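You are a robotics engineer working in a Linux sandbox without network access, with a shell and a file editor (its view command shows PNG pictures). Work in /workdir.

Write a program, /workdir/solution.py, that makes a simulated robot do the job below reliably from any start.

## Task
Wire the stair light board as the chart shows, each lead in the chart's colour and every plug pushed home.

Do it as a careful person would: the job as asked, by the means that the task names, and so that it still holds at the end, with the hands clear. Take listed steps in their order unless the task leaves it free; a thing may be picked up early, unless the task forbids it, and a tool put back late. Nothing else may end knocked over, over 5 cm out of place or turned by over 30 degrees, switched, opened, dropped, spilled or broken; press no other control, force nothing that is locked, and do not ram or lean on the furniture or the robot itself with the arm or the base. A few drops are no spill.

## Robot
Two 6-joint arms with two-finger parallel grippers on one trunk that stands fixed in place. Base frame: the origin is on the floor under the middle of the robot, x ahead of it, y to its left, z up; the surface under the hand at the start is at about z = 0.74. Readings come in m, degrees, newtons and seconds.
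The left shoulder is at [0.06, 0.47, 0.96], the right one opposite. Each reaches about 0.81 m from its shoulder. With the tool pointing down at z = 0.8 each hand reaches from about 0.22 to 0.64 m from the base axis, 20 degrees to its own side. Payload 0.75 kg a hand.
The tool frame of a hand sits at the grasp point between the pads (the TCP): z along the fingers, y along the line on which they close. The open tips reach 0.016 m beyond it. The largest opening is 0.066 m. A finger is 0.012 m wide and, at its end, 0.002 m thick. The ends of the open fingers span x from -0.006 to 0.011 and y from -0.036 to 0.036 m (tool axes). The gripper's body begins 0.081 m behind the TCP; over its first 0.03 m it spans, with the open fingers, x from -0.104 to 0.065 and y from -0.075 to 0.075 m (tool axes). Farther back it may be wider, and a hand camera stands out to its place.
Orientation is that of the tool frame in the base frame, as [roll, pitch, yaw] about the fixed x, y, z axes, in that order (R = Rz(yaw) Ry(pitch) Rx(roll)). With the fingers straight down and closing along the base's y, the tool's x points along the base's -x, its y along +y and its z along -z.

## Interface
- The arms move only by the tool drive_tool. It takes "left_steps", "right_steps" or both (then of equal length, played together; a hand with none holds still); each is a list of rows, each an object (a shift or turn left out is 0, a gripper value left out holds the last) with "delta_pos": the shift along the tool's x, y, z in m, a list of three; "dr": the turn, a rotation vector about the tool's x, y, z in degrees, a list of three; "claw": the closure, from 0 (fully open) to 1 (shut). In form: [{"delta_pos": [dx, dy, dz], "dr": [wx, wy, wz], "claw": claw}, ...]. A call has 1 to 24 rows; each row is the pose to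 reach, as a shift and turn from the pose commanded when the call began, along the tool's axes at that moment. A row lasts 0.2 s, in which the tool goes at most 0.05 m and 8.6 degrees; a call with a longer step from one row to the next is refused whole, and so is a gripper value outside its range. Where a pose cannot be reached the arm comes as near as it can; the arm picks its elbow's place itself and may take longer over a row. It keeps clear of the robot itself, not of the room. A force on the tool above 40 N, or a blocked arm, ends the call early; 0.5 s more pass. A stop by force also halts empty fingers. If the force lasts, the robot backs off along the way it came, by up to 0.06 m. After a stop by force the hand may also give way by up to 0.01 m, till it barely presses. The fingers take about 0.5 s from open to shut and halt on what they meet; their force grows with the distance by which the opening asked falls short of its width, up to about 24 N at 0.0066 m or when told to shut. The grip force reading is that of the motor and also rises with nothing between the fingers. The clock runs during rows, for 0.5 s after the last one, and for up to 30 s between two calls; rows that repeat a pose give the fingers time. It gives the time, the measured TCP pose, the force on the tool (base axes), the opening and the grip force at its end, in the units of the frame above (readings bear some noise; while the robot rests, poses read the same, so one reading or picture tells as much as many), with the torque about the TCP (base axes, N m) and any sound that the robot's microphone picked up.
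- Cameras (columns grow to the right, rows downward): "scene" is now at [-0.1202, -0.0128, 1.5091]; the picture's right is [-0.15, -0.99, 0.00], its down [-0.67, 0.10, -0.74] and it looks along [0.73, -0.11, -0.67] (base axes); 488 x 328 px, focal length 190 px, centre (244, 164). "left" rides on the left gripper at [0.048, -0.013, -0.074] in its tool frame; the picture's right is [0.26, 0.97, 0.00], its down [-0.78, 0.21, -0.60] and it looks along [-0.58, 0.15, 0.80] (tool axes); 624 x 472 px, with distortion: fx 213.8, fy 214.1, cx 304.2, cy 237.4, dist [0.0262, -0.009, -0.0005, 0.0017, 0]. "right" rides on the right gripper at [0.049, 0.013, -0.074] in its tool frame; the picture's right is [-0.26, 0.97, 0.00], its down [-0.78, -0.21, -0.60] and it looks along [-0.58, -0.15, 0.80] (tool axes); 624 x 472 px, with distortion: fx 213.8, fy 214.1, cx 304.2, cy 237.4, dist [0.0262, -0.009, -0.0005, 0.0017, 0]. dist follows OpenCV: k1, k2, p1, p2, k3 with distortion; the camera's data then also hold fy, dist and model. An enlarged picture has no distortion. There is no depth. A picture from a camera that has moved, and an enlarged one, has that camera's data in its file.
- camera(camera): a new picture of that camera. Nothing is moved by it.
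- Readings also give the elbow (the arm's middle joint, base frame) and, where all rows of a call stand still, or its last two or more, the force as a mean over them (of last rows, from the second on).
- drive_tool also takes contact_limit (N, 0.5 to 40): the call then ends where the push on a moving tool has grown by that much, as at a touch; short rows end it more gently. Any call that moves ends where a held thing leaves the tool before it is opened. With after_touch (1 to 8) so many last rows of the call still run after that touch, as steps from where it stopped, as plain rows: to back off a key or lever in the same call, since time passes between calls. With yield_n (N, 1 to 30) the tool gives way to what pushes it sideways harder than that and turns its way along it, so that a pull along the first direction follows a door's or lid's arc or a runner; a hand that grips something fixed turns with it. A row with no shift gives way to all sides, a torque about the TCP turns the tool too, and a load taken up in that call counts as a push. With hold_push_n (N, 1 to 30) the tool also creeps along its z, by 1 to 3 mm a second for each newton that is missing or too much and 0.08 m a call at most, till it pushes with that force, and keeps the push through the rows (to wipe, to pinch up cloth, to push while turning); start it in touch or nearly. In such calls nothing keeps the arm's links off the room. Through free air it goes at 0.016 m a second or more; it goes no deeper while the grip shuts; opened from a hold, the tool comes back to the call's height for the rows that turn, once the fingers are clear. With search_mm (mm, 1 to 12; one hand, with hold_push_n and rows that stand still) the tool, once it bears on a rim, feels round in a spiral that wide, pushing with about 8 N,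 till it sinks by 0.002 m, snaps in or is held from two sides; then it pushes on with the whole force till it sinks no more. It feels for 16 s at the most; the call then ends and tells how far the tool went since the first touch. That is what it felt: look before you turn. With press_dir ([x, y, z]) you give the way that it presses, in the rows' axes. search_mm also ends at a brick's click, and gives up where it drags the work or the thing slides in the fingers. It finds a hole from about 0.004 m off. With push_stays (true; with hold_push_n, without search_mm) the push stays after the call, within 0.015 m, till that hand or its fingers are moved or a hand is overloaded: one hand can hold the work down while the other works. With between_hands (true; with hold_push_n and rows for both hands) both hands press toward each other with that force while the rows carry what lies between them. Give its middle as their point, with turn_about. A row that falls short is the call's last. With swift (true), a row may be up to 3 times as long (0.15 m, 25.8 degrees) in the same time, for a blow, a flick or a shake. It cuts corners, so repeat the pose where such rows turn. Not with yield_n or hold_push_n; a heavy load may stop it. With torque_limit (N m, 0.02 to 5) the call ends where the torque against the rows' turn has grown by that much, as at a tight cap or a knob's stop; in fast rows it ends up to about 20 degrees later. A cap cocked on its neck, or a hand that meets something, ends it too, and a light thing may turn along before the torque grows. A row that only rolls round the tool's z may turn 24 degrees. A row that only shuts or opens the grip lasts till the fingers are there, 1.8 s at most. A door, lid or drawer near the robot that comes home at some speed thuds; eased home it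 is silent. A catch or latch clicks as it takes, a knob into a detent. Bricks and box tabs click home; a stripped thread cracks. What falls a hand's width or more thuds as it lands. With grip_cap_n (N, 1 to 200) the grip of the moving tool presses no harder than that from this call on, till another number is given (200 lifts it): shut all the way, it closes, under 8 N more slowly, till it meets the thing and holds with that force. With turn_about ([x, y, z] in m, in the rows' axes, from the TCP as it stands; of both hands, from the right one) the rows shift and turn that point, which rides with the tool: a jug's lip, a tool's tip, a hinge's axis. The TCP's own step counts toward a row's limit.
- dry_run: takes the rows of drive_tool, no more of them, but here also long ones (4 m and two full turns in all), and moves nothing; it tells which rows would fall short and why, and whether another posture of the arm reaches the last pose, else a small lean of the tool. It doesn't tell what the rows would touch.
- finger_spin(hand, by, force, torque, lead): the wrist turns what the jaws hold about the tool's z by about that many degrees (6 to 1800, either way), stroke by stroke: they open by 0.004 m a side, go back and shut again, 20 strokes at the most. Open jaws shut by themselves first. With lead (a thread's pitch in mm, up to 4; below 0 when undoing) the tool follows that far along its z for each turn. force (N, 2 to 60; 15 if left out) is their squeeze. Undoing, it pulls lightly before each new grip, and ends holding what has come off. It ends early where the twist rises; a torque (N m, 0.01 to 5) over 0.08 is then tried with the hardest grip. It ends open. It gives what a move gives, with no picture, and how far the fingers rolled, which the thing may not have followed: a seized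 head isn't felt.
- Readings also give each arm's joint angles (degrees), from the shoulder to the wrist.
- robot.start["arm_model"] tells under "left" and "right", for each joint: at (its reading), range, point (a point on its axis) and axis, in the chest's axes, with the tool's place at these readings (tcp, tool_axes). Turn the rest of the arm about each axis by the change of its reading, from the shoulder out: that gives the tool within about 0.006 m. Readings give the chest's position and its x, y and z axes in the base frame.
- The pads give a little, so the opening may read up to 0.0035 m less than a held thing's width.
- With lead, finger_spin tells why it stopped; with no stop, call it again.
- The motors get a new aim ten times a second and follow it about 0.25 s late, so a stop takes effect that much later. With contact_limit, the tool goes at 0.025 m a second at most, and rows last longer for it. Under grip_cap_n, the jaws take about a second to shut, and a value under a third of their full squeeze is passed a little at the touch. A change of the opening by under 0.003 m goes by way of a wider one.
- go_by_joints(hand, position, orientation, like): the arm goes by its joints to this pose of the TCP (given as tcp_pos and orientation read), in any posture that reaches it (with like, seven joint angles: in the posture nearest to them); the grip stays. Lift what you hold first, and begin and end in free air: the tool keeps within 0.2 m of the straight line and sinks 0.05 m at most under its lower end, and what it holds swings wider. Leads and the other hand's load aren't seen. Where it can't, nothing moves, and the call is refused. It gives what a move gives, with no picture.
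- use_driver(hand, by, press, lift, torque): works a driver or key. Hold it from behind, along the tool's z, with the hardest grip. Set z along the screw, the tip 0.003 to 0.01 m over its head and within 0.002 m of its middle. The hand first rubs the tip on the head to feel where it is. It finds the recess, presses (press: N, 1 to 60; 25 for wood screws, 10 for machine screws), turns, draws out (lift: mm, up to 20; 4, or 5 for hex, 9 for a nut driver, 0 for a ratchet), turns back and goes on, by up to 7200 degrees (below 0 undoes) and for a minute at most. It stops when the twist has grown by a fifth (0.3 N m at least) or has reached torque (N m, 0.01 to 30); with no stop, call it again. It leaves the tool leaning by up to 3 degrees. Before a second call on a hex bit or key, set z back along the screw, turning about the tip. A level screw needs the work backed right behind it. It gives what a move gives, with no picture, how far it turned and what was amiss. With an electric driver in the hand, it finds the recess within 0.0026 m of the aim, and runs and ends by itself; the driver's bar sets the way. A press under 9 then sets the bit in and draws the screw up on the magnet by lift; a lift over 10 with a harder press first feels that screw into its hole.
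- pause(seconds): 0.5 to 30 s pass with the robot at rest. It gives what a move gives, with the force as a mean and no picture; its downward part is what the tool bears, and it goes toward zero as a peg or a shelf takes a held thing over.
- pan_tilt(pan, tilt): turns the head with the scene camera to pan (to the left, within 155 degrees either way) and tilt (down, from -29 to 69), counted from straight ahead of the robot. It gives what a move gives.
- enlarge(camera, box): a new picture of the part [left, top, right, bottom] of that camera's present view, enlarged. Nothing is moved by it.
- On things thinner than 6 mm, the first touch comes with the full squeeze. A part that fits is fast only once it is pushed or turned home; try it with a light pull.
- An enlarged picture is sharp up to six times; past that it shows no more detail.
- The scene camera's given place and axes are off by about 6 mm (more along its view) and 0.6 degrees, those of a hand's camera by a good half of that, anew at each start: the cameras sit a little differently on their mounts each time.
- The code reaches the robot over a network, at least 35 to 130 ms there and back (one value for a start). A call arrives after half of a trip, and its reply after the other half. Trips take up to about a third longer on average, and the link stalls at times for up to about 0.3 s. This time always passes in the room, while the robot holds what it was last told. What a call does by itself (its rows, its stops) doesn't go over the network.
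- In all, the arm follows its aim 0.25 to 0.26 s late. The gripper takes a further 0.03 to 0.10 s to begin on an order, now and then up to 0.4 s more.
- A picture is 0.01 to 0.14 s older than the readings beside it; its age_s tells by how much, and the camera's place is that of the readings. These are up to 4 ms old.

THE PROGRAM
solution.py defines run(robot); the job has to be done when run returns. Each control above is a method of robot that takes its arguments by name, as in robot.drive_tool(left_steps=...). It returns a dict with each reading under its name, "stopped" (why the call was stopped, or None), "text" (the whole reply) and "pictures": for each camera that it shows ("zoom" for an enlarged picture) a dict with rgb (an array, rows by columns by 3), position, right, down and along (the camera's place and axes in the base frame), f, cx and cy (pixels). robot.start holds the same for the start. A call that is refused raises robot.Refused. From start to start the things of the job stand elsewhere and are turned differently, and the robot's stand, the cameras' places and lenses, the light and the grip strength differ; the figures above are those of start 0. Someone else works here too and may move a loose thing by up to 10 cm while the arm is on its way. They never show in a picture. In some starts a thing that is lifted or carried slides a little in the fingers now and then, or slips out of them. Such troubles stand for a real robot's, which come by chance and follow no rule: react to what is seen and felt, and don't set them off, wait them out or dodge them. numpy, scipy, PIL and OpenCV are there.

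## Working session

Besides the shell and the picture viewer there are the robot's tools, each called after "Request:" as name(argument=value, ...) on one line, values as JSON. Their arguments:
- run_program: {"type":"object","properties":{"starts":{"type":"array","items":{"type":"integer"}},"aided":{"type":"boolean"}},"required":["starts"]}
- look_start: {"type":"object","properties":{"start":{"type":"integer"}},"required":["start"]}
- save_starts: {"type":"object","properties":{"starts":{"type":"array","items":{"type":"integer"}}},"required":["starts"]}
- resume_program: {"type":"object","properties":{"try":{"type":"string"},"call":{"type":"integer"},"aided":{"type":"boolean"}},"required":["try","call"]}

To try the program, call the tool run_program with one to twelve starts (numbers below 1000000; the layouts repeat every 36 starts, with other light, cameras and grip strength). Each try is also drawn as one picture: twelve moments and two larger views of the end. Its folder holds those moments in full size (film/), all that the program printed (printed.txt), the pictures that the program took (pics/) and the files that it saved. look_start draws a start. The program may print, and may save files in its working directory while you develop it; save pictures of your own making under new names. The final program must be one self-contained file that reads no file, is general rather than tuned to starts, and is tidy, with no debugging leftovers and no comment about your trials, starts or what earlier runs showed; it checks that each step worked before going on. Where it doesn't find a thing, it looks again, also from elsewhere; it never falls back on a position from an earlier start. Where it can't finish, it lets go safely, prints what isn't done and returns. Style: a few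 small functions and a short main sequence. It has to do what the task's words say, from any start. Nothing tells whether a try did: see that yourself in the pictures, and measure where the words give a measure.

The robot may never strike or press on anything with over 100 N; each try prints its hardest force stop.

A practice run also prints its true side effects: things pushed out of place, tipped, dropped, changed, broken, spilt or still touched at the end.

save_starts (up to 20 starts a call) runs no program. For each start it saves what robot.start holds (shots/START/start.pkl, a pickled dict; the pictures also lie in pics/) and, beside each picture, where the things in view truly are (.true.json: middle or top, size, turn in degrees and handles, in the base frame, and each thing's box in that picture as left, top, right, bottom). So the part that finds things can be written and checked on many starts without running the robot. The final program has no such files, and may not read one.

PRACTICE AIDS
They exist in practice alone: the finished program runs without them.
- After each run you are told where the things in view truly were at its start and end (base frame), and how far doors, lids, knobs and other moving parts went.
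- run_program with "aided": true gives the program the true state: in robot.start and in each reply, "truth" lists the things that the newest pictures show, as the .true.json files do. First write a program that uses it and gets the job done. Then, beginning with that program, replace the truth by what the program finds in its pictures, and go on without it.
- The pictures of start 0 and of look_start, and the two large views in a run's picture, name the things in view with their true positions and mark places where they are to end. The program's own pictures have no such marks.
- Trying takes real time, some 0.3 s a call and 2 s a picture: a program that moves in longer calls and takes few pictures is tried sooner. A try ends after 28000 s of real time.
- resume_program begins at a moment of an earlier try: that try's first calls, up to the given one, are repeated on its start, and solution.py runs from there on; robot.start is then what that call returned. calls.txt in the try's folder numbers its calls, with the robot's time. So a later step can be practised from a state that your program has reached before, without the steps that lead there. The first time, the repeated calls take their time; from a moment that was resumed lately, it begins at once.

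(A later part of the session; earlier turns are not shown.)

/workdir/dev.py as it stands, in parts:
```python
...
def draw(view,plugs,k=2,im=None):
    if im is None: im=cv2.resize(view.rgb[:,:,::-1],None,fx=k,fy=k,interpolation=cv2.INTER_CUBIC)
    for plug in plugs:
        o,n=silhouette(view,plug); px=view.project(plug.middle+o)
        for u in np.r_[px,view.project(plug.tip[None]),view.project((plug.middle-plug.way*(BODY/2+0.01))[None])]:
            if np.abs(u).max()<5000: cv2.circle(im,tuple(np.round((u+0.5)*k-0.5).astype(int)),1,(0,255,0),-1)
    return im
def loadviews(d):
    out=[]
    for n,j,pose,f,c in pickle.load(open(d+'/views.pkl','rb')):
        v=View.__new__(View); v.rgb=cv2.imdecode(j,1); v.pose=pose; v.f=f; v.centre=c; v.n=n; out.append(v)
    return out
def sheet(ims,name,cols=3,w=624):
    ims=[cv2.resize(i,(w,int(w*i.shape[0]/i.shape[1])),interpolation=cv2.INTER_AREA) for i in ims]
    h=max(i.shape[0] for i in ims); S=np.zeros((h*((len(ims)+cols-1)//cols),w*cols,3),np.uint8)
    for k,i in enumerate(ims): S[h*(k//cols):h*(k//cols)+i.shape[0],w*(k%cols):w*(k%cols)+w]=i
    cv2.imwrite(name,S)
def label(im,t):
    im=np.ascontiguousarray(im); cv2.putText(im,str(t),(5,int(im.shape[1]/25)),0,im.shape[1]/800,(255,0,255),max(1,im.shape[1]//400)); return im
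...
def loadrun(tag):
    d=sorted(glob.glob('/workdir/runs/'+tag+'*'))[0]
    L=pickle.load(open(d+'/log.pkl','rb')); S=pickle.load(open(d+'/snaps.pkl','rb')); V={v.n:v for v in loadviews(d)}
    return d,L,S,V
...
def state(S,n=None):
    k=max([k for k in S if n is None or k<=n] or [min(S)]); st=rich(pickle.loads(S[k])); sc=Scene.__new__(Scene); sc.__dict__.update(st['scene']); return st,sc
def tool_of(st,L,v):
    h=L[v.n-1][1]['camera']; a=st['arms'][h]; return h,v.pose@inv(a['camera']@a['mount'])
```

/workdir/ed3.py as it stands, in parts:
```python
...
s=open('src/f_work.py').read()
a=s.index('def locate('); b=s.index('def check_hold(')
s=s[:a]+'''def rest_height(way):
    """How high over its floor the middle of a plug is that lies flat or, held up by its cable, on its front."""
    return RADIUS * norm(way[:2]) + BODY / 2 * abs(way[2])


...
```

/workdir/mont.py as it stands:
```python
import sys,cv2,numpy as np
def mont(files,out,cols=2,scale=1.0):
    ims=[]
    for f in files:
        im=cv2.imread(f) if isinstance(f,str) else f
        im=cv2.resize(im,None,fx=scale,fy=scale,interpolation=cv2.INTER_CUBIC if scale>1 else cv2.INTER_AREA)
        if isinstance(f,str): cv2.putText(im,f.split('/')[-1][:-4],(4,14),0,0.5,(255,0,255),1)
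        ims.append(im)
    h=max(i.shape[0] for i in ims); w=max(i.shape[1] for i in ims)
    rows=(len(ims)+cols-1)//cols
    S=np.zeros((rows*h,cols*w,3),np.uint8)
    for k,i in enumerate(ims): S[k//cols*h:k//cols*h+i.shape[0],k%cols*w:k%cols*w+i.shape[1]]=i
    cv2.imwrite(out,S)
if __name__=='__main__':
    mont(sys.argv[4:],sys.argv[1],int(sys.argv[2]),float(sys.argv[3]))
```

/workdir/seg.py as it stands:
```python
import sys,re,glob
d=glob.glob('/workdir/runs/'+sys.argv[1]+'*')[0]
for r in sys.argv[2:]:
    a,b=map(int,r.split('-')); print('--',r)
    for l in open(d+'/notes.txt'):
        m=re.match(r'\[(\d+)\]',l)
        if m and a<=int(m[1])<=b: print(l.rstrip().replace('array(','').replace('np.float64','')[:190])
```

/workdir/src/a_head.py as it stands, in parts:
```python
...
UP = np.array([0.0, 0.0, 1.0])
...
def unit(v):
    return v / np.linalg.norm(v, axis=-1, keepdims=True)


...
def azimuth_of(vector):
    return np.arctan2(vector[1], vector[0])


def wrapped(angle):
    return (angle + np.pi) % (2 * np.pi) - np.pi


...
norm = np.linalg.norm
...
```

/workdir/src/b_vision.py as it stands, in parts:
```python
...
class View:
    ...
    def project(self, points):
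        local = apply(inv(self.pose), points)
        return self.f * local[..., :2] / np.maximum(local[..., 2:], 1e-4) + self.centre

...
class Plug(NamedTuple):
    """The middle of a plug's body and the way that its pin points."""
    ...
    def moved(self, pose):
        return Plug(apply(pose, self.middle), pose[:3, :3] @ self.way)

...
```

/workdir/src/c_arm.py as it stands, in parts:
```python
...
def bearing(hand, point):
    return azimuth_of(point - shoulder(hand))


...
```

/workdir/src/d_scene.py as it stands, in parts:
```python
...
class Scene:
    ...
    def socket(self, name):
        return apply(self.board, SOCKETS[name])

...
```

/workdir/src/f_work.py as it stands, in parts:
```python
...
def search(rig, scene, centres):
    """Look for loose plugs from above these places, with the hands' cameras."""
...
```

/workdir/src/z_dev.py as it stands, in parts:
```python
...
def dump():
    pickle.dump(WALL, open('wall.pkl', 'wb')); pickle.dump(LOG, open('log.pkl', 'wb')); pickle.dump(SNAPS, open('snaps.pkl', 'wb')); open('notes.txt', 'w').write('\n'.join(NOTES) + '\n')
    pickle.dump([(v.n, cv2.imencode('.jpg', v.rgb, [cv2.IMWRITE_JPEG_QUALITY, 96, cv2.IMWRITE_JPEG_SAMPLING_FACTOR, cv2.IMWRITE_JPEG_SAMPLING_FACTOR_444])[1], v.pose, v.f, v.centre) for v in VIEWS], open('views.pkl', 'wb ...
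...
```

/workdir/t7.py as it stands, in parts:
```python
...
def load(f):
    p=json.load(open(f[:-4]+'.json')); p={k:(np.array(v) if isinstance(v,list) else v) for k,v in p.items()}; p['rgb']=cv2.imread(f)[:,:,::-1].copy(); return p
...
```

View /workdir/v/a.png

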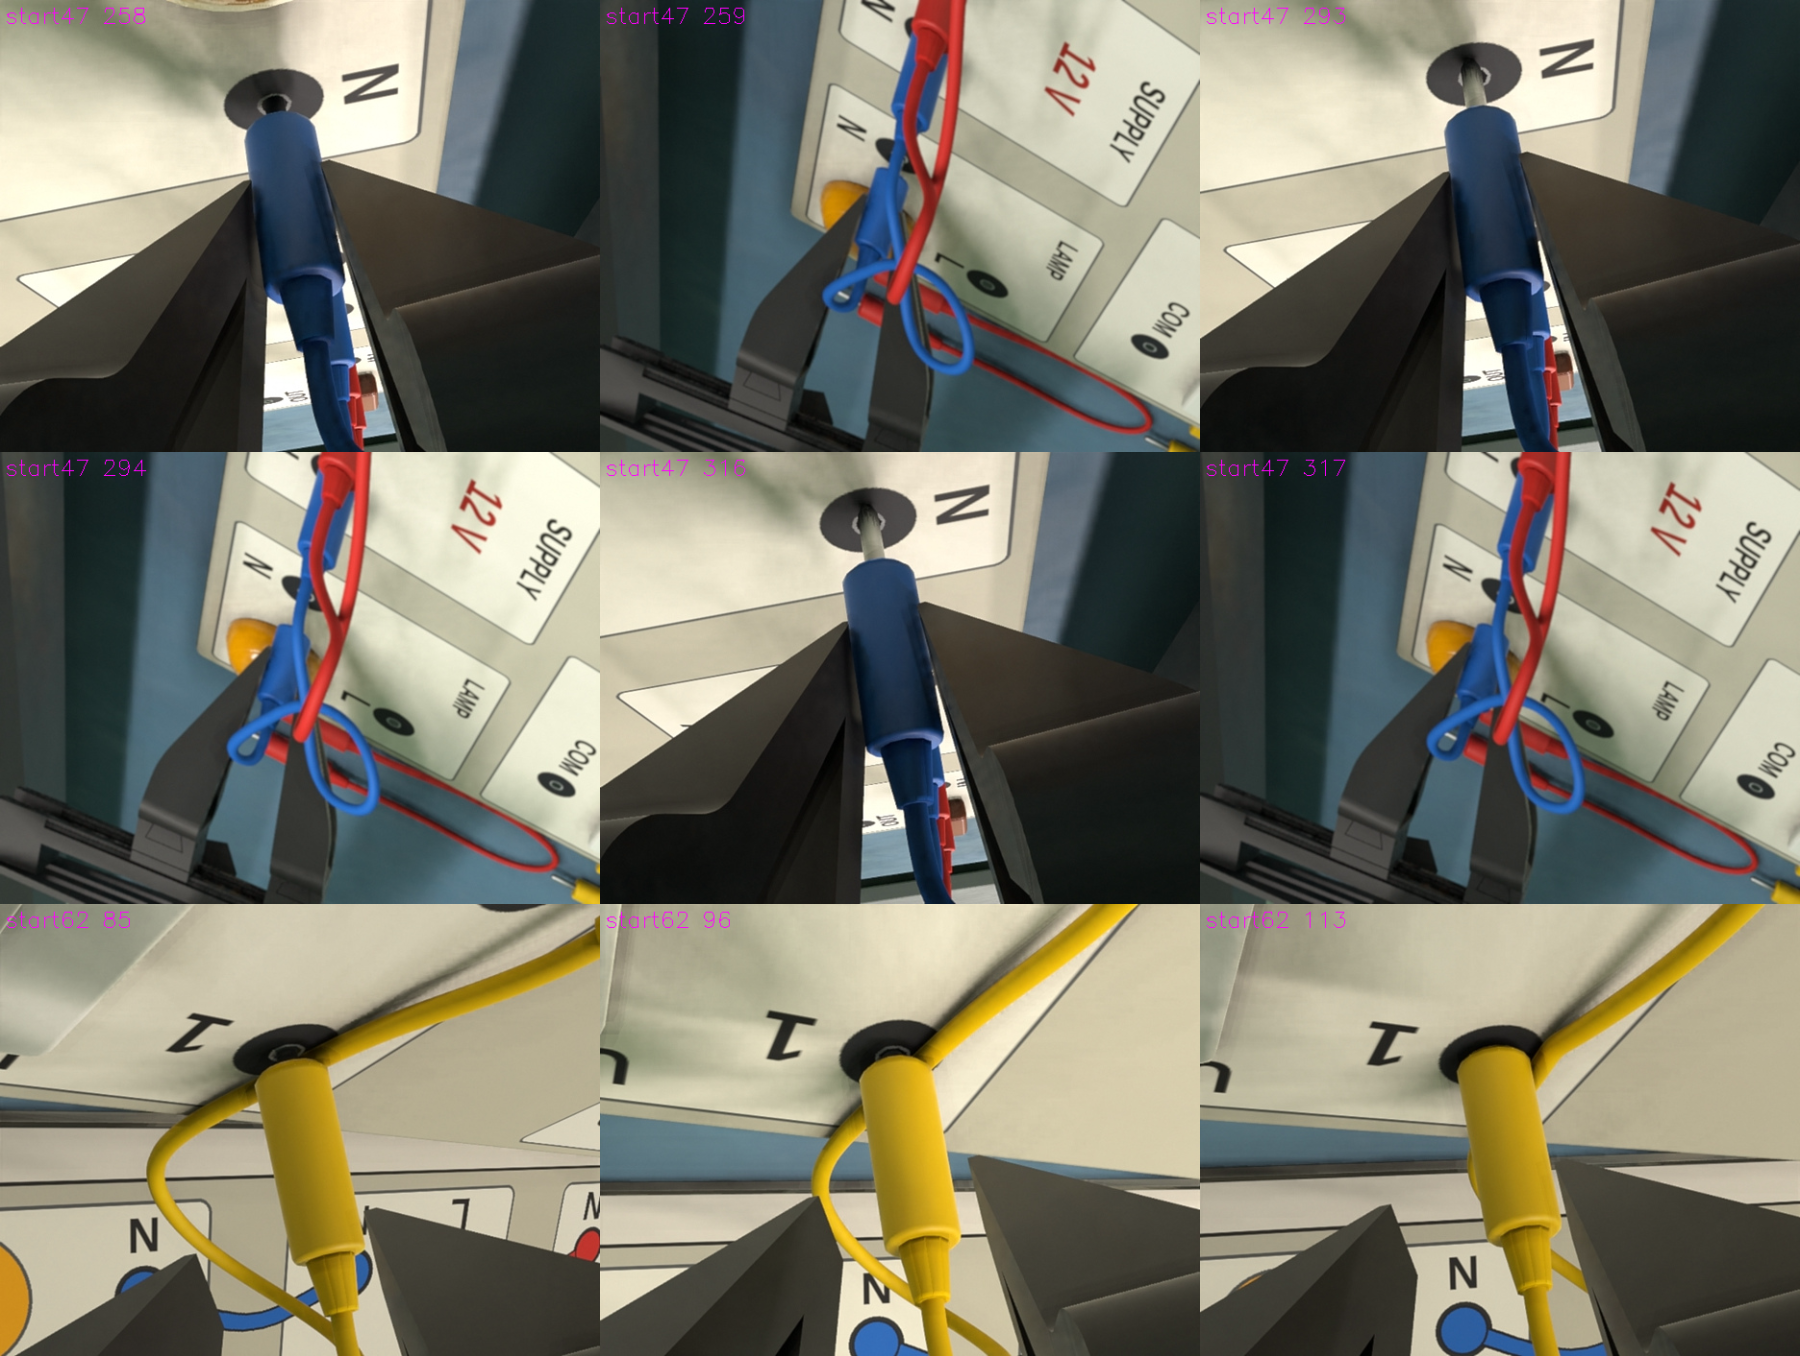

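```bash
cd /workdir; python3 - <<'E'
exec(open('dev.py').read())
ims=[]
for t in ('034_start63','034_start62'):
    V=loadviews(glob.glob('runs/'+t)[0])
    ims+=[label(v.rgb[:,:,::-1],t[4:]+' %d'%v.n) for v in V[-3:]]
sheet(ims,'v/a.png',3,620)
E
python3 seg.py 034_start63 139-262 | grep -E "PLAN|hang|LANDED|PRESS|pushed|standing" | cut -c1-160; cat dev.py
```

```text
[139] snap 10 loose 2 standing 2 home t 203.6
[139] PLAN 12.1 left [0.448 0.41  0.746] th70 g0 (0.4) -> fuse IN b35 sw-30 (10.3) L[-56.  20.]
[151] hang ([[[  33.,    2., -196.])]], 'mate side', (41.6), 'trail', (75.0))
[171] pushed True 13.5
[175] standing [-0.  -0.2] 0.72 0.97 gap 0.2 TRUE d[ 2. -5. -0.] z0.789 tilt 1/3
[183] snap 9 loose 3 standing 3 home t 308.4
[183] LANDED ([-47.5,  22. ,   6. ]), (120.0), (99.0))
[183] PLAN 18.5 right [0.362 0.011 0.783] th80 g0 (1.1) -> supply L b30 sw15 (14.6)
[216] pushed False 20.9
[220] standing [0.1 0.1] 0.98 0.91 gap 9.2 TRUE d[ 2. -4.  0.] z0.798 tilt 3/4
[228] snap 8 loose 4 standing 3 home t 423.9
[228] PRESS 13.5 left [ 0.252 -0.014  0.792] th30 g90 (13.5)
[231] standing [-0.3 -0.3] 0.8 0.73 gap 9.0 TRUE d[ 2. -5.  0.] z0.797 tilt 3/4
[241] pushed True 14.4
[245] standing [-0.6  0.3] 0.45 0.78 gap -0.6 TRUE d[ 2. -5. -1.] z0.789 tilt 1/2
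[253] snap 8 loose 4 standing 4 home t 453.9
[253] PLAN 1.8 left [0.355 0.317 0.746] th70 g0 (0.3) -> downstairs 1 b55 sw0 (1.2) L[42. 35.]
import json,pickle,glob,sys,os,time
for _f in sorted(glob.glob('/workdir/src/[a-h]_*.py')): exec(compile(open(_f).read(),_f,'exec'))
from mont import mont
np.set_printoptions(precision=4,suppress=True,linewidth=200)
def loadpic(f):
    p=json.load(open(f[:-4]+'.json')); p={k:(np.array(v) if isinstance(v,list) else v) for k,v in p.items()}; p['rgb']=cv2.imread(f)[:,:,::-1].copy(); return p
def loadview(f):
    p=loadpic(f); return View(p,camera_pose(p))
def draw(view,plugs,k=2,im=None):
    if im is None: im=cv2.resize(view.rgb[:,:,::-1],None,fx=k,fy=k,interpolation=cv2.INTER_CUBIC)
    for plug in plugs:
        o,n=silhouette(view,plug); px=view.project(plug.middle+o)
        for u in np.r_[px,view.project(plug.tip[None]),view.project((plug.middle-plug.way*(BODY/2+0.01))[None])]:
            if np.abs(u).max()<5000: cv2.circle(im,tuple(np.round((u+0.5)*k-0.5).astype(int)),1,(0,255,0),-1)
    return im
def loadviews(d):
    out=[]
    for n,j,pose,f,c in pickle.load(open(d+'/views.pkl','rb')):
        v=View.__new__(View); v.rgb=cv2.imdecode(j,1); v.pose=pose; v.f=f; v.centre=c; v.n=n; out.append(v)
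    return out
def sheet(ims,name,cols=3,w=624):
    ims=[cv2.resize(i,(w,int(w*i.shape[0]/i.shape[1])),interpolation=cv2.INTER_AREA) for i in ims]
    h=max(i.shape[0] for i in ims); S=np.zeros((h*((len(ims)+cols-1)//cols),w*cols,3),np.uint8)
    for k,i in enumerate(ims): S[h*(k//cols):h*(k//cols)+i.shape[0],w*(k%cols):w*(k%cols)+w]=i
    cv2.imwrite(name,S)
def label(im,t):
    im=np.ascontiguousarray(im); cv2.putText(im,str(t),(5,int(im.shape[1]/25)),0,im.shape[1]/800,(255,0,255),max(1,im.shape[1]//400)); return im
def jac(hand,q):
    P=forward(hand,q); J=np.zeros((6,6))
    for j in range(6):
        Q=forward(hand,q+1e-5*np.eye(6)[j]); J[:3,j]=(Q[:3,3]-P[:3,3])/1e-5; J[3:,j]=turn_of(Q[:3,:3]@P[:3,:3].T)/1e-5
    return J
def rpose(r,h): return frame(r[h+'_tcp_pos'],Rotation.from_euler('xyz',r[h+'_orientation'],degrees=True).as_matrix())

def toolpose(d,n,hand,snapf):
    st=pickle.load(open(snapf,'rb'))['arms'][hand]; L=pickle.load(open(d+'/log.pkl','rb'))
    r=[l[2] for l in L[:n] if hand+'_tcp_pos' in l[2]][-1]; q=np.radians(np.delete(r[hand+'_joint angles'],2))
    return forward(hand,q+st['offsets'])@inv(forward(hand,q))@rpose(r,hand)
def loadrun(tag):
    d=sorted(glob.glob('/workdir/runs/'+tag+'*'))[0]
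    L=pickle.load(open(d+'/log.pkl','rb')); S=pickle.load(open(d+'/snaps.pkl','rb')); V={v.n:v for v in loadviews(d)}
    return d,L,S,V
def rich(x):
    if isinstance(x, tuple): return tuple(map(rich, x[1])) if x[0] == 'tuple' else globals()[x[0]](*map(rich, x[1]))
    if isinstance(x, list): return [rich(y) for y in x]
    if isinstance(x, dict): return {k: rich(v) for k, v in x.items()}
    return x
def state(S,n=None):
    k=max([k for k in S if n is None or k<=n] or [min(S)]); st=rich(pickle.loads(S[k])); sc=Scene.__new__(Scene); sc.__dict__.update(st['scene']); return st,sc
def tool_of(st,L,v):
    h=L[v.n-1][1]['camera']; a=st['arms'][h]; return h,v.pose@inv(a['camera']@a['mount'])
```

View /workdir/v/a.png

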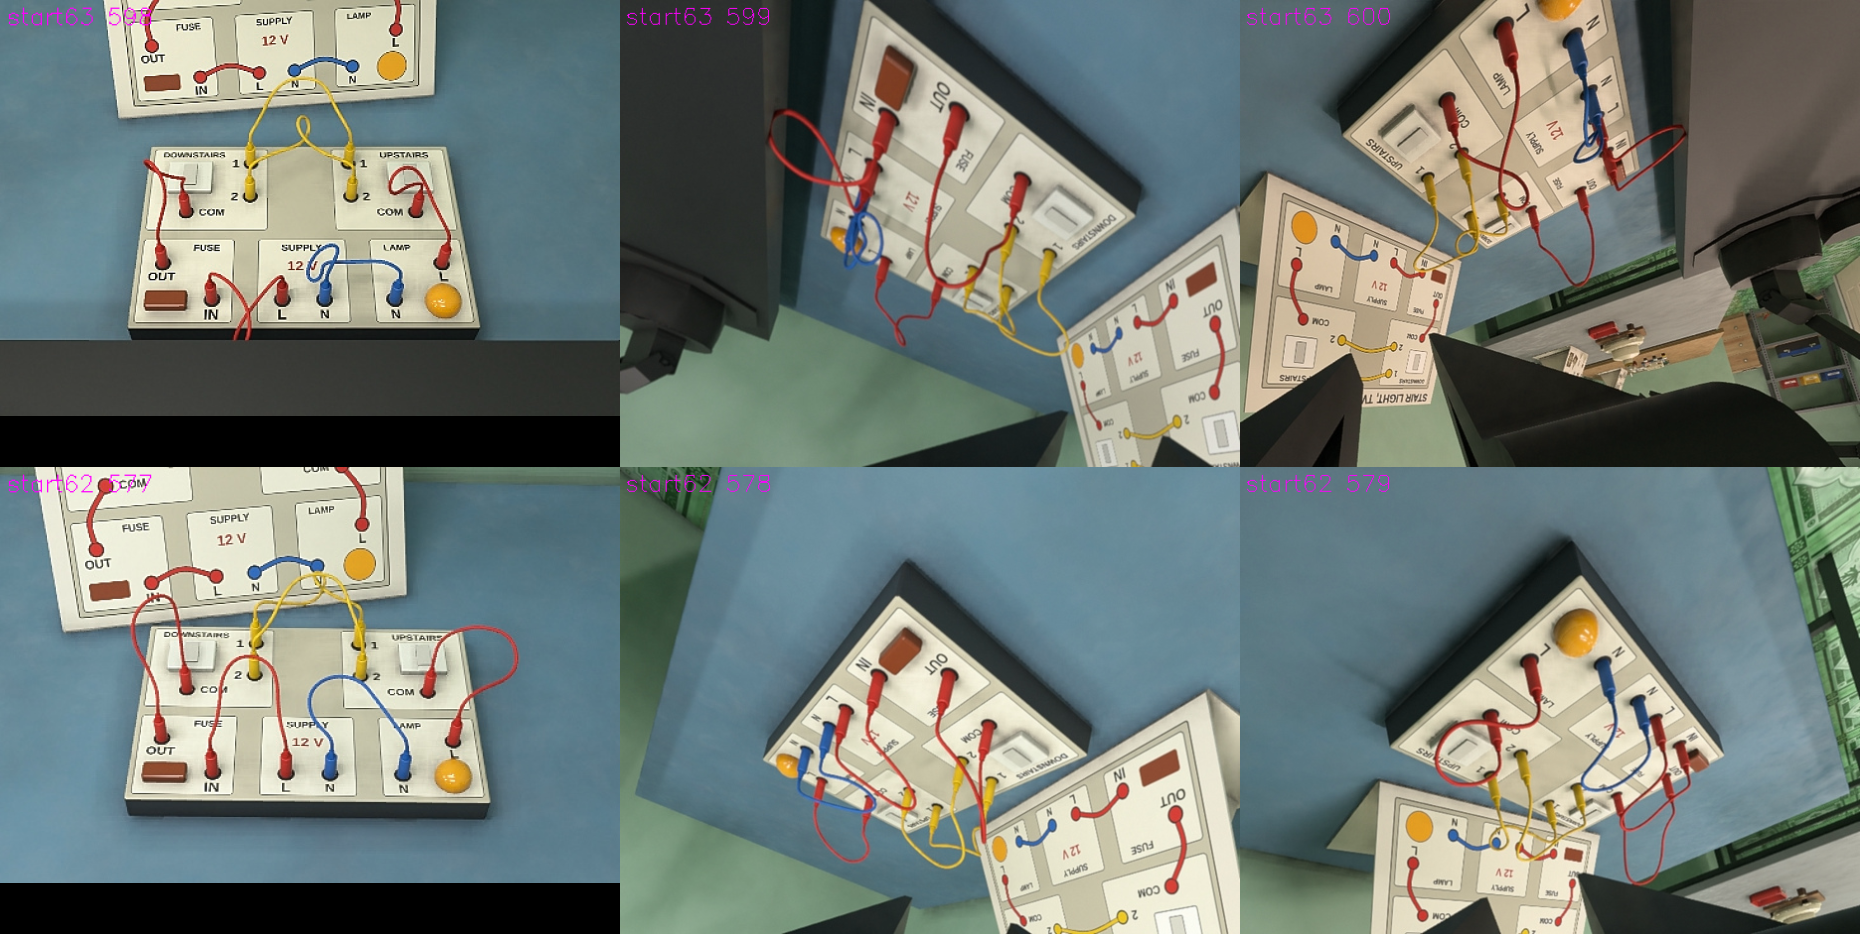

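```bash
cd /workdir; python3 - <<'E'
import pickle
L=pickle.load(open('runs/034_start63/log.pkl','rb'))
for t in L[-3][2]['truth'][:4]: print(t)
print([t['name'] for t in L[-3][2]['truth']])
E
grep -c . runs/0[23]*/notes.txt | wc -l; ls runs | cut -c1-3 | uniq -c | tail -18 | tr '\n' ' '
```

```text
{'name': 'red lead', 'centre': [0.323, 0.111, 0.865], 'corners': [[0.36, 0.099, 0.822], [0.292, 0.118, 0.83], [0.297, 0.106, 0.881], [0.359, 0.096, 0.838]], 'top_z': 0.912}
{'name': 'red plug', 'centre': [0.292, 0.119, 0.789], 'size': [0.012, 0.012, 0.053], 'yaw': 30.0, 'tilt': 1, 'foot_top_z': [0.762, 0.815]}
{'name': 'red plug', 'centre': [0.359, 0.099, 0.789], 'size': [0.012, 0.012, 0.053], 'yaw': -151.0, 'tilt': 0, 'foot_top_z': [0.762, 0.815]}
{'name': 'red lead', 'centre': [0.327, -0.148, 0.855], 'corners': [[0.36, -0.161, 0.817], [0.32, -0.116, 0.886], [0.319, -0.115, 0.882], [0.293, -0.181, 0.817]], 'top_z': 0.893}
['red lead', 'red plug', 'red plug', 'red lead', 'red plug', 'red plug', 'yellow lead', 'yellow plug', 'yellow plug', 'yellow lead', 'yellow plug', 'yellow plug', 'red lead', 'red plug', 'red plug', 'blue lead']
60
      1 017       3 018       1 019       1 020       6 021       2 022       4 023       6 024       1 025       9 026       1 027       1 028       1 029      10 030       4 031       1 032       2 033      12 034 
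```

```bash
cd /workdir; cat > t62.py <<'E'
exec(open('dev.py').read())
import re
rows=[]
for d in sorted(glob.glob('runs/0[123]*')):
    if int(d[5:8])<21 or int(d[5:8]) in (22,25,27,28,29,31,32): continue
    try: L=pickle.load(open(d+'/log.pkl','rb')); N=open(d+'/notes.txt').read(); S=pickle.load(open(d+'/snaps.pkl','rb'))
    except Exception: continue
    if not S: continue
    try: st,sc=state(S)
    except Exception as e: continue
    ev=[]  # plans
    for l in N.split('\n'):
        m=re.match(r'\[(\d+)\] (PLAN|LAY AGAIN) \S+ (left|right) \[(.*?)\].*-> (.*?) b(\d+) sw(-?\d+)',l)
        if m: ev.append(dict(n=int(m[1]),kind=m[2],hand=m[3],at=np.array(m[4].split(),float),sock=m[5],sw=float(m[7]),first=' L[' in l)); continue
        m=re.search(r"'mate side', np.float64\((\S+)\)",l)
        if m and ev: ev[-1]['mate']=float(m[1])
        m=re.match(r'\[(\d+)\] locate \[.*?\] \[(.*?)\]',l)
        if m and ev: ev[-1]['way']=np.array(m[2].split(),float)
    snaps=sorted(S)+[len(L)]
    for w in sc.wires:
        if w.colour=='yellow': continue
        E=[e for e in ev if e['sock'] in w.ends]
        if len(E)<2 or E[-1]['first']: continue
        e2=E[-1]; f=[e for e in E if e['first']]
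        if not f: continue
        e1=f[-1]
        a,b=sc.socket(e1['sock']),sc.socket(e2['sock'])
        nn=[k for k in snaps if k>e2['n']]
        if not nn: continue
        T=[t for l in L[nn[0]-3:nn[0]] for t in l[2].get('truth') or []]
        ld=[t for t in T if t['name']==w.colour+' lead' and norm(np.array(t['centre'][:2])-(a+b)[:2]/2)<0.06 and t['centre'][2]>0.79]
        if not ld: continue
        ld=ld[-1]; C=np.array(ld['corners'])
        pl=[[t for t in T if t['name']==w.colour+' plug' and norm(np.array(t['centre'][:2])-s[:2])<0.02 and t['centre'][2]<0.8 and t['tilt']<8] for s in (a,b)]
        dd=unit(b-a); left=np.cross(UP,dd); az=azimuth_of(dd)
        mid=(a+b)/2
        if all(pl): mid=(np.array(pl[0][-1]['centre'])+pl[1][-1]['centre'])/2
        rel=lambda x: round(np.degrees(wrapped(x-az)))
        lat=(C-mid)@left
        rows.append(dict(run=d[5:],s1=e1['sock'],s2=e2['sock'],h=e1['hand'][0]+e2['hand'][0],clean=len(E)==2,mate=np.sign(e1.get('mate',0)) if e1['kind']=='PLAN' else 0,
          p1=rel(bearing(e1['hand'],a)+np.radians(e1['sw'])),p2=rel(bearing(e2['hand'],b)+np.radians(e2['sw'])),
          land=rel(azimuth_of(e2['at']-a)),way=rel(azimuth_of(e2['way'])) if 'way' in e2 else None,
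          y1=rel(np.radians(pl[0][-1]['yaw'])) if pl[0] else None,y2=rel(np.radians(pl[1][-1]['yaw'])) if pl[1] else None,
          lean=round(1000*(np.array(ld['centre'])-mid)@left),ext=round(1000*lat[np.abs(lat).argmax()]),top=round(1000*(ld['top_z']-0.776)),back=int(np.sign(left[0])),x=round(mid[0],3)))
pickle.dump(rows,open('v/loops.pkl','wb'))
print(len(rows))
for r in sorted(rows,key=lambda r:(r['s1'],r['h'])):
    if r['s1'] in('fuse IN','supply L','supply N','lamp N'): print('%-11s %-8s %s c%d m%2d p1 %4d land %4d way %4s p2 %4d y %4s %4s | back %3d ext %3d top %3d x %.2f'%(r['run'],r['s1'],r['h'],r['clean'],r['mate'],r['p1'],r['land'],r['way'],r['p2'],r['y1'],r['y2'],r['lean']*r['back'],r['ext']*r['back'],r['top'],r['x']))
E
python3 t62.py
```

```text
170
023_start22 fuse IN  ll c0 m 0 p1   31 land   60 way   76 p2   -3 y  -83   97 | back  15 ext  21 top  56 x 0.30
026_start17 fuse IN  ll c1 m-1 p1   43 land    1 way   20 p2   66 y  -57  -60 | back  16 ext  48 top  63 x 0.45
030_start13 fuse IN  ll c0 m 1 p1   62 land  175 way -148 p2  -32 y  -44   39 | back  31 ext  51 top  53 x 0.39
021_start0  fuse IN  lr c1 m 1 p1   33 land   -3 way  -34 p2  135 y  -66   90 | back  40 ext 112 top  62 x 0.41
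021_start22 fuse IN  lr c0 m 1 p1   31 land    0 way  -24 p2  168 y  -65  112 | back  38 ext  79 top  71 x 0.30
021_start7  fuse IN  lr c0 m 0 p1   48 land    6 way  -34 p2  153 y  -51   93 | back  41 ext  80 top  60 x 0.38
024_start10 fuse IN  lr c1 m 1 p1   50 land   27 way    2 p2  156 y  -30  110 | back  37 ext  76 top  83 x 0.39
024_start12 fuse IN  lr c1 m 1 p1   50 land   20 way   -5 p2  157 y  -29   88 | back  35 ext  69 top  96 x 0.37
024_start25 fuse IN  lr c0 m 0 p1   29 land   25 way  -18 p2  143 y  -51   78 | back  40 ext  80 top  65 x 0.34
024_start33 fuse IN  lr c1 m 1 p1   41 land  -11 way  -60 p2  138 y  -40   95 | back  34 ext  69 top  99 x 0.44
026_start14 fuse IN  lr c0 m 0 p1   12 land   37 way   83 p2  164 y  -55   44 | back -21 ext -46 top  58 x 0.29
026_start26 fuse IN  lr c0 m 0 p1   41 land   10 way  -18 p2  145 y  -58   83 | back  39 ext  78 top  69 x 0.39
026_start27 fuse IN  lr c1 m-1 p1   -5 land   58 way   85 p2 -173 y  -83   51 | back -36 ext -79 top  69 x 0.25
026_start35 fuse IN  lr c1 m 1 p1   27 land   -4 way  -37 p2  143 y  -72   77 | back  36 ext  72 top  90 x 0.33
026_start9  fuse IN  lr c1 m 1 p1   11 land   -2 way  -23 p2  163 y  -85   86 | back  30 ext  60 top 110 x 0.30
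030_start21 fuse IN  lr c0 m 1 p1   31 land   50 way   19 p2  105 y   23   57 | back  39 ext  75 top  70 x 0.39
030_start24 fuse IN  lr c0 m 0 p1   37 land  -24 way  -79 p2  141 y  -45   72 | back  39 ext  78 top  72 x 0.40
034_start45 fuse IN  lr c1 m 1 p1   -3 land   52 way   77 p2  178 y -102  152 | back -29 ext -69 top  65 x 0.31
034_start52 fuse IN  lr c1 m 1 p1  -27 land   59 way   95 p2 -160 y  -91  -76 | back  17 ext  42 top 126 x 0.23
034_start58 fuse IN  lr c1 m 1 p1    1 land   64 way  100 p2  169 y  -78  177 | back -28 ext -70 top  87 x 0.30
034_start62 fuse IN  lr c1 m 1 p1   41 land    1 way  -31 p2  145 y  -44   99 | back  37 ext  74 top  88 x 0.39
034_start63 fuse IN  lr c1 m 1 p1   -5 land   66 way   99 p2  172 y  -84 -178 | back -24 ext -61 top 111 x 0.25
034_start71 fuse IN  lr c1 m 1 p1   12 land   28 way   63 p2  158 y  -69  163 | back -23 ext -61 top  95 x 0.33
021_start7  lamp N   rl c1 m-1 p1  -33 land  -64 way  -98 p2  -96 y None None | back -14 ext -44 top  82 x 0.37
023_start22 lamp N   rl c1 m-1 p1  -19 land  -49 way  -85 p2 -170 y -100 None | back  17 ext  43 top 124 x 0.29
023_start8  lamp N   rl c0 m 1 p1    8 land   58 way  100 p2 -106 y None None | back   7 ext  20 top 132 x 0.43
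030_start15 lamp N   rl c0 m-1 p1   -5 land   -3 way   26 p2 -160 y None None | back  37 ext  74 top  84 x 0.29
030_start23 lamp N   rl c0 m-1 p1   -9 land   -4 way  -27 p2 -162 y None None | back -16 ext -47 top 124 x 0.29
030_start28 lamp N   rl c1 m-1 p1  -43 land    9 way   53 p2 -147 y None None | back  34 ext  72 top  84 x 0.40
030_start34 lamp N   rl c1 m-1 p1  -41 land  -31 way  -16 p2 -142 y -124   68 | back  38 ext  78 top  63 x 0.42
033_start68 lamp N   rl c1 m 1 p1  -14 land  -62 way  -82 p2  176 y None None | back -28 ext -67 top  60 x 0.28
023_start0  lamp N   rr c1 m-1 p1  -55 land  -40 way  -12 p2  -63 y -154  179 | back  35 ext  70 top  95 x 0.42
024_start29 lamp N   rr c1 m-1 p1  -25 land   70 way  110 p2  -51 y None -169 | back  27 ext  63 top 100 x 0.45
030_start13 lamp N   rr c1 m 1 p1  -51 land    8 way   52 p2  -60 y -132 None | back  29 ext  65 top 119 x 0.39
030_start21 lamp N   rr c0 m 1 p1  -56 land  -33 way   20 p2  -64 y None None | back  25 ext  66 top  94 x 0.40
030_start30 lamp N   rr c1 m 1 p1  -40 land  -17 way   25 p2  -64 y -119    0 | back  -5 ext  -1 top 137 x 0.35
033_start56 lamp N   rr c0 m 0 p1   21 land  -57 way -151 p2   40 y None None | back   6 ext  33 top  57 x 0.23
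034_start36 lamp N   rr c1 m-1 p1  -55 land    0 way   31 p2  -63 y None  168 | back  35 ext  69 top 102 x 0.42
034_start39 lamp N   rr c0 m-1 p1  -53 land  -25 way   14 p2  -62 y None  161 | back  28 ext  64 top  96 x 0.41
023_start16 supply L ll c1 m 1 p1  165 land -121 way  -83 p2  167 y   91 -152 | back  -1 ext -13 top 122 x 0.23
023_start8  supply L ll c1 m-1 p1 -147 land  128 way   75 p2 -126 y  114   10 | back  21 ext  55 top  97 x 0.44
024_start19 supply L ll c1 m 1 p1  177 land -123 way  -95 p2 -177 y   99 -178 | back -11 ext -30 top 124 x 0.26
024_start29 supply L ll c0 m 1 p1 -163 land  119 way   62 p2 -172 y  116  129 | back  10 ext  37 top 120 x 0.46
026_start11 supply L ll c1 m 1 p1  175 land -124 way  -82 p2  179 y   94 -131 | back  -8 ext -31 top 119 x 0.26
026_start20 supply L ll c1 m 1 p1  172 land -111 way  -68 p2  161 y   88 -116 | back -15 ext -48 top  98 x 0.24
026_start31 supply L ll c1 m 1 p1 -135 land  -42 way   -6 p2 -147 y  142 -137 | back  20 ext  42 top 120 x 0.40
030_start15 supply L ll c1 m 1 p1 -141 land  -29 way   -5 p2 -164 y  141 -170 | back  22 ext  46 top 114 x 0.30
030_start18 supply L ll c1 m-1 p1 -164 land  -82 way  -38 p2 -158 y  115   89 | back  28 ext  65 top  62 x 0.29
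030_start23 supply L ll c1 m 1 p1 -145 land  -58 way   29 p2 -169 y  133  -94 | back -31 ext -72 top  78 x 0.30
030_start28 supply L ll c1 m 1 p1 -129 land  -59 way  -18 p2 -139 y  131 -131 | back  11 ext  26 top 128 x 0.39
030_start30 supply L ll c1 m 1 p1 -132 land  -44 way  -20 p2 -142 y  131  175 | back  26 ext  58 top 100 x 0.35
030_start34 supply L ll c1 m 1 p1 -124 land   21 way   26 p2 -133 y  155 -175 | back  28 ext  70 top  73 x 0.41
033_start56 supply L ll c1 m 1 p1  157 land -117 way  -77 p2  161 y   75 -152 | back  -3 ext -21 top 118 x 0.24
033_start68 supply L ll c1 m 1 p1  178 land -100 way  -74 p2 -163 y   90 -168 | back   6 ext   9 top 104 x 0.29
034_start36 supply L ll c1 m-1 p1 -136 land  -16 way   31 p2 -147 y  121   95 | back  35 ext  76 top  64 x 0.41
034_start39 supply L ll c0 m-1 p1 -135 land  -32 way   -3 p2 -161 y -145  -81 | back  -5 ext   7 top 131 x 0.40
034_start41 supply L ll c1 m 1 p1 -140 land  -50 way  -15 p2 -167 y  118 -158 | back  20 ext  42 top 119 x 0.33
034_start43 supply L ll c0 m 0 p1 -123 land  -48 way  -18 p2 -132 y  156 -141 | back  31 ext  72 top  94 x 0.38
034_start47 supply L ll c1 m 1 p1  175 land -109 way  -78 p2  179 y   74 -172 | back   6 ext   9 top 116 x 0.26
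034_start55 supply L ll c1 m 1 p1  177 land -119 way  -88 p2 -177 y   79 -142 | back   1 ext   2 top 126 x 0.26
023_start0  supply L lr c1 m-1 p1 -151 land  138 way   88 p2  -70 y  129   69 | back  28 ext  68 top  86 x 0.41
023_start16 supply N rr c1 m-1 p1 -178 land  112 way   54 p2 -153 y None None | back -13 ext -37 top 114 x 0.24
024_start10 supply N rr c0 m 1 p1  139 land   46 way    7 p2  150 y None None | back   1 ext  20 top 134 x 0.36
024_start12 supply N rr c1 m-1 p1  141 land   37 way    8 p2  152 y None None | back  27 ext  60 top 106 x 0.35
024_start19 supply N rr c0 m-1 p1  172 land   50 way   54 p2  169 y None None | back  28 ext  68 top  77 x 0.27
024_start25 supply N rr c1 m 1 p1  125 land   45 way   -2 p2  133 y None None | back  35 ext  76 top  75 x 0.35
026_start11 supply N rr c0 m-1 p1 -172 land   69 way   14 p2 -160 y None   65 | back  11 ext  20 top 121 x 0.25
026_start14 supply N rr c1 m-1 p1  162 land   74 way   63 p2  157 y None None | back  14 ext  37 top  57 x 0.30
026_start20 supply N rr c0 m 1 p1 -171 land  115 way   31 p2 -144 y None None | back  22 ext  53 top  68 x 0.23
026_start26 supply N rr c1 m 1 p1  143 land   47 way   -2 p2  138 y None None | back  26 ext  62 top  85 x 0.39
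026_start27 supply N rr c0 m 1 p1 -175 land   67 way   62 p2 -180 y None None | back  33 ext  63 top  67 x 0.25
026_start31 supply N rr c0 m 0 p1  119 land   42 way   20 p2  128 y None None | back  31 ext  73 top  83 x 0.40
026_start35 supply N rr c0 m-1 p1  140 land   47 way   31 p2  134 y None None | back  30 ext  72 top  85 x 0.34
030_start18 supply N rr c1 m-1 p1  156 land   23 way    7 p2 -177 y None None | back  13 ext  38 top  66 x 0.29
030_start24 supply N rr c1 m-1 p1  138 land   75 way   40 p2  131 y None None | back  26 ext  56 top 116 x 0.40
034_start41 supply N rr c1 m-1 p1  141 land   62 way   17 p2  135 y   61  -67 | back  14 ext  36 top 129 x 0.34
034_start43 supply N rr c1 m-1 p1  136 land   57 way   35 p2  147 y None None | back  25 ext  55 top 109 x 0.37
034_start45 supply N rr c1 m-1 p1  160 land   48 way   44 p2  169 y None None | back   7 ext  11 top  63 x 0.31
034_start52 supply N rr c1 m-1 p1 -178 land  100 way   59 p2 -153 y None None | back   2 ext   0 top 127 x 0.24
034_start55 supply N rr c1 m-1 p1  172 land   94 way   57 p2 -161 y None  -12 | back  10 ext   9 top 128 x 0.26
034_start58 supply N rr c1 m-1 p1 -179 land   98 way   89 p2  161 y None None | back  -2 ext -13 top  67 x 0.29
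034_start62 supply N rr c1 m 1 p1  143 land   61 way   21 p2  137 y None None | back  25 ext  66 top  64 x 0.40
034_start63 supply N rr c1 m-1 p1 -175 land   96 way   68 p2 -180 y None None | back   4 ext   7 top 101 x 0.25
034_start71 supply N rr c1 m-1 p1  140 land   52 way   12 p2  149 y None None | back  16 ext  39 top 118 x 0.34
```

```bash
cd /workdir; cat > t53.py <<'E'
exec(open('dev.py').read())
import re
ims=[]
for a in sys.argv[1:]:
    tag,ns=a.split(':'); d,L,S,V=loadrun(tag); N=open(d+'/notes.txt').read()
    for n in map(int,ns.split(',')):
        st,sc=state(S,n); v=V[n-1]; h,T=tool_of(st,L,v)
        m=re.search(r'\[%d\] held \[(.*?)\] th (\S+)'%n,N); th=np.radians(float(m[2]))
        p=Plug(np.array(m[1].split(),float)/1000,np.array([np.sin(th),0,np.cos(th)])).moved(T)
        im=draw(v,[p]); c=(2*v.project(p.middle+0.008*p.way)).astype(int); im=im[max(0,c[1]-330):c[1]+400,max(0,c[0]-230):c[0]+230]
        ims.append(label(im,tag[4:]+' %d'%n))
sheet(ims,'v/a.png',4,460)
E
python3 t53.py 034_start47:247,259,266,278,304,317,208,217
```

```text
(no output)
```

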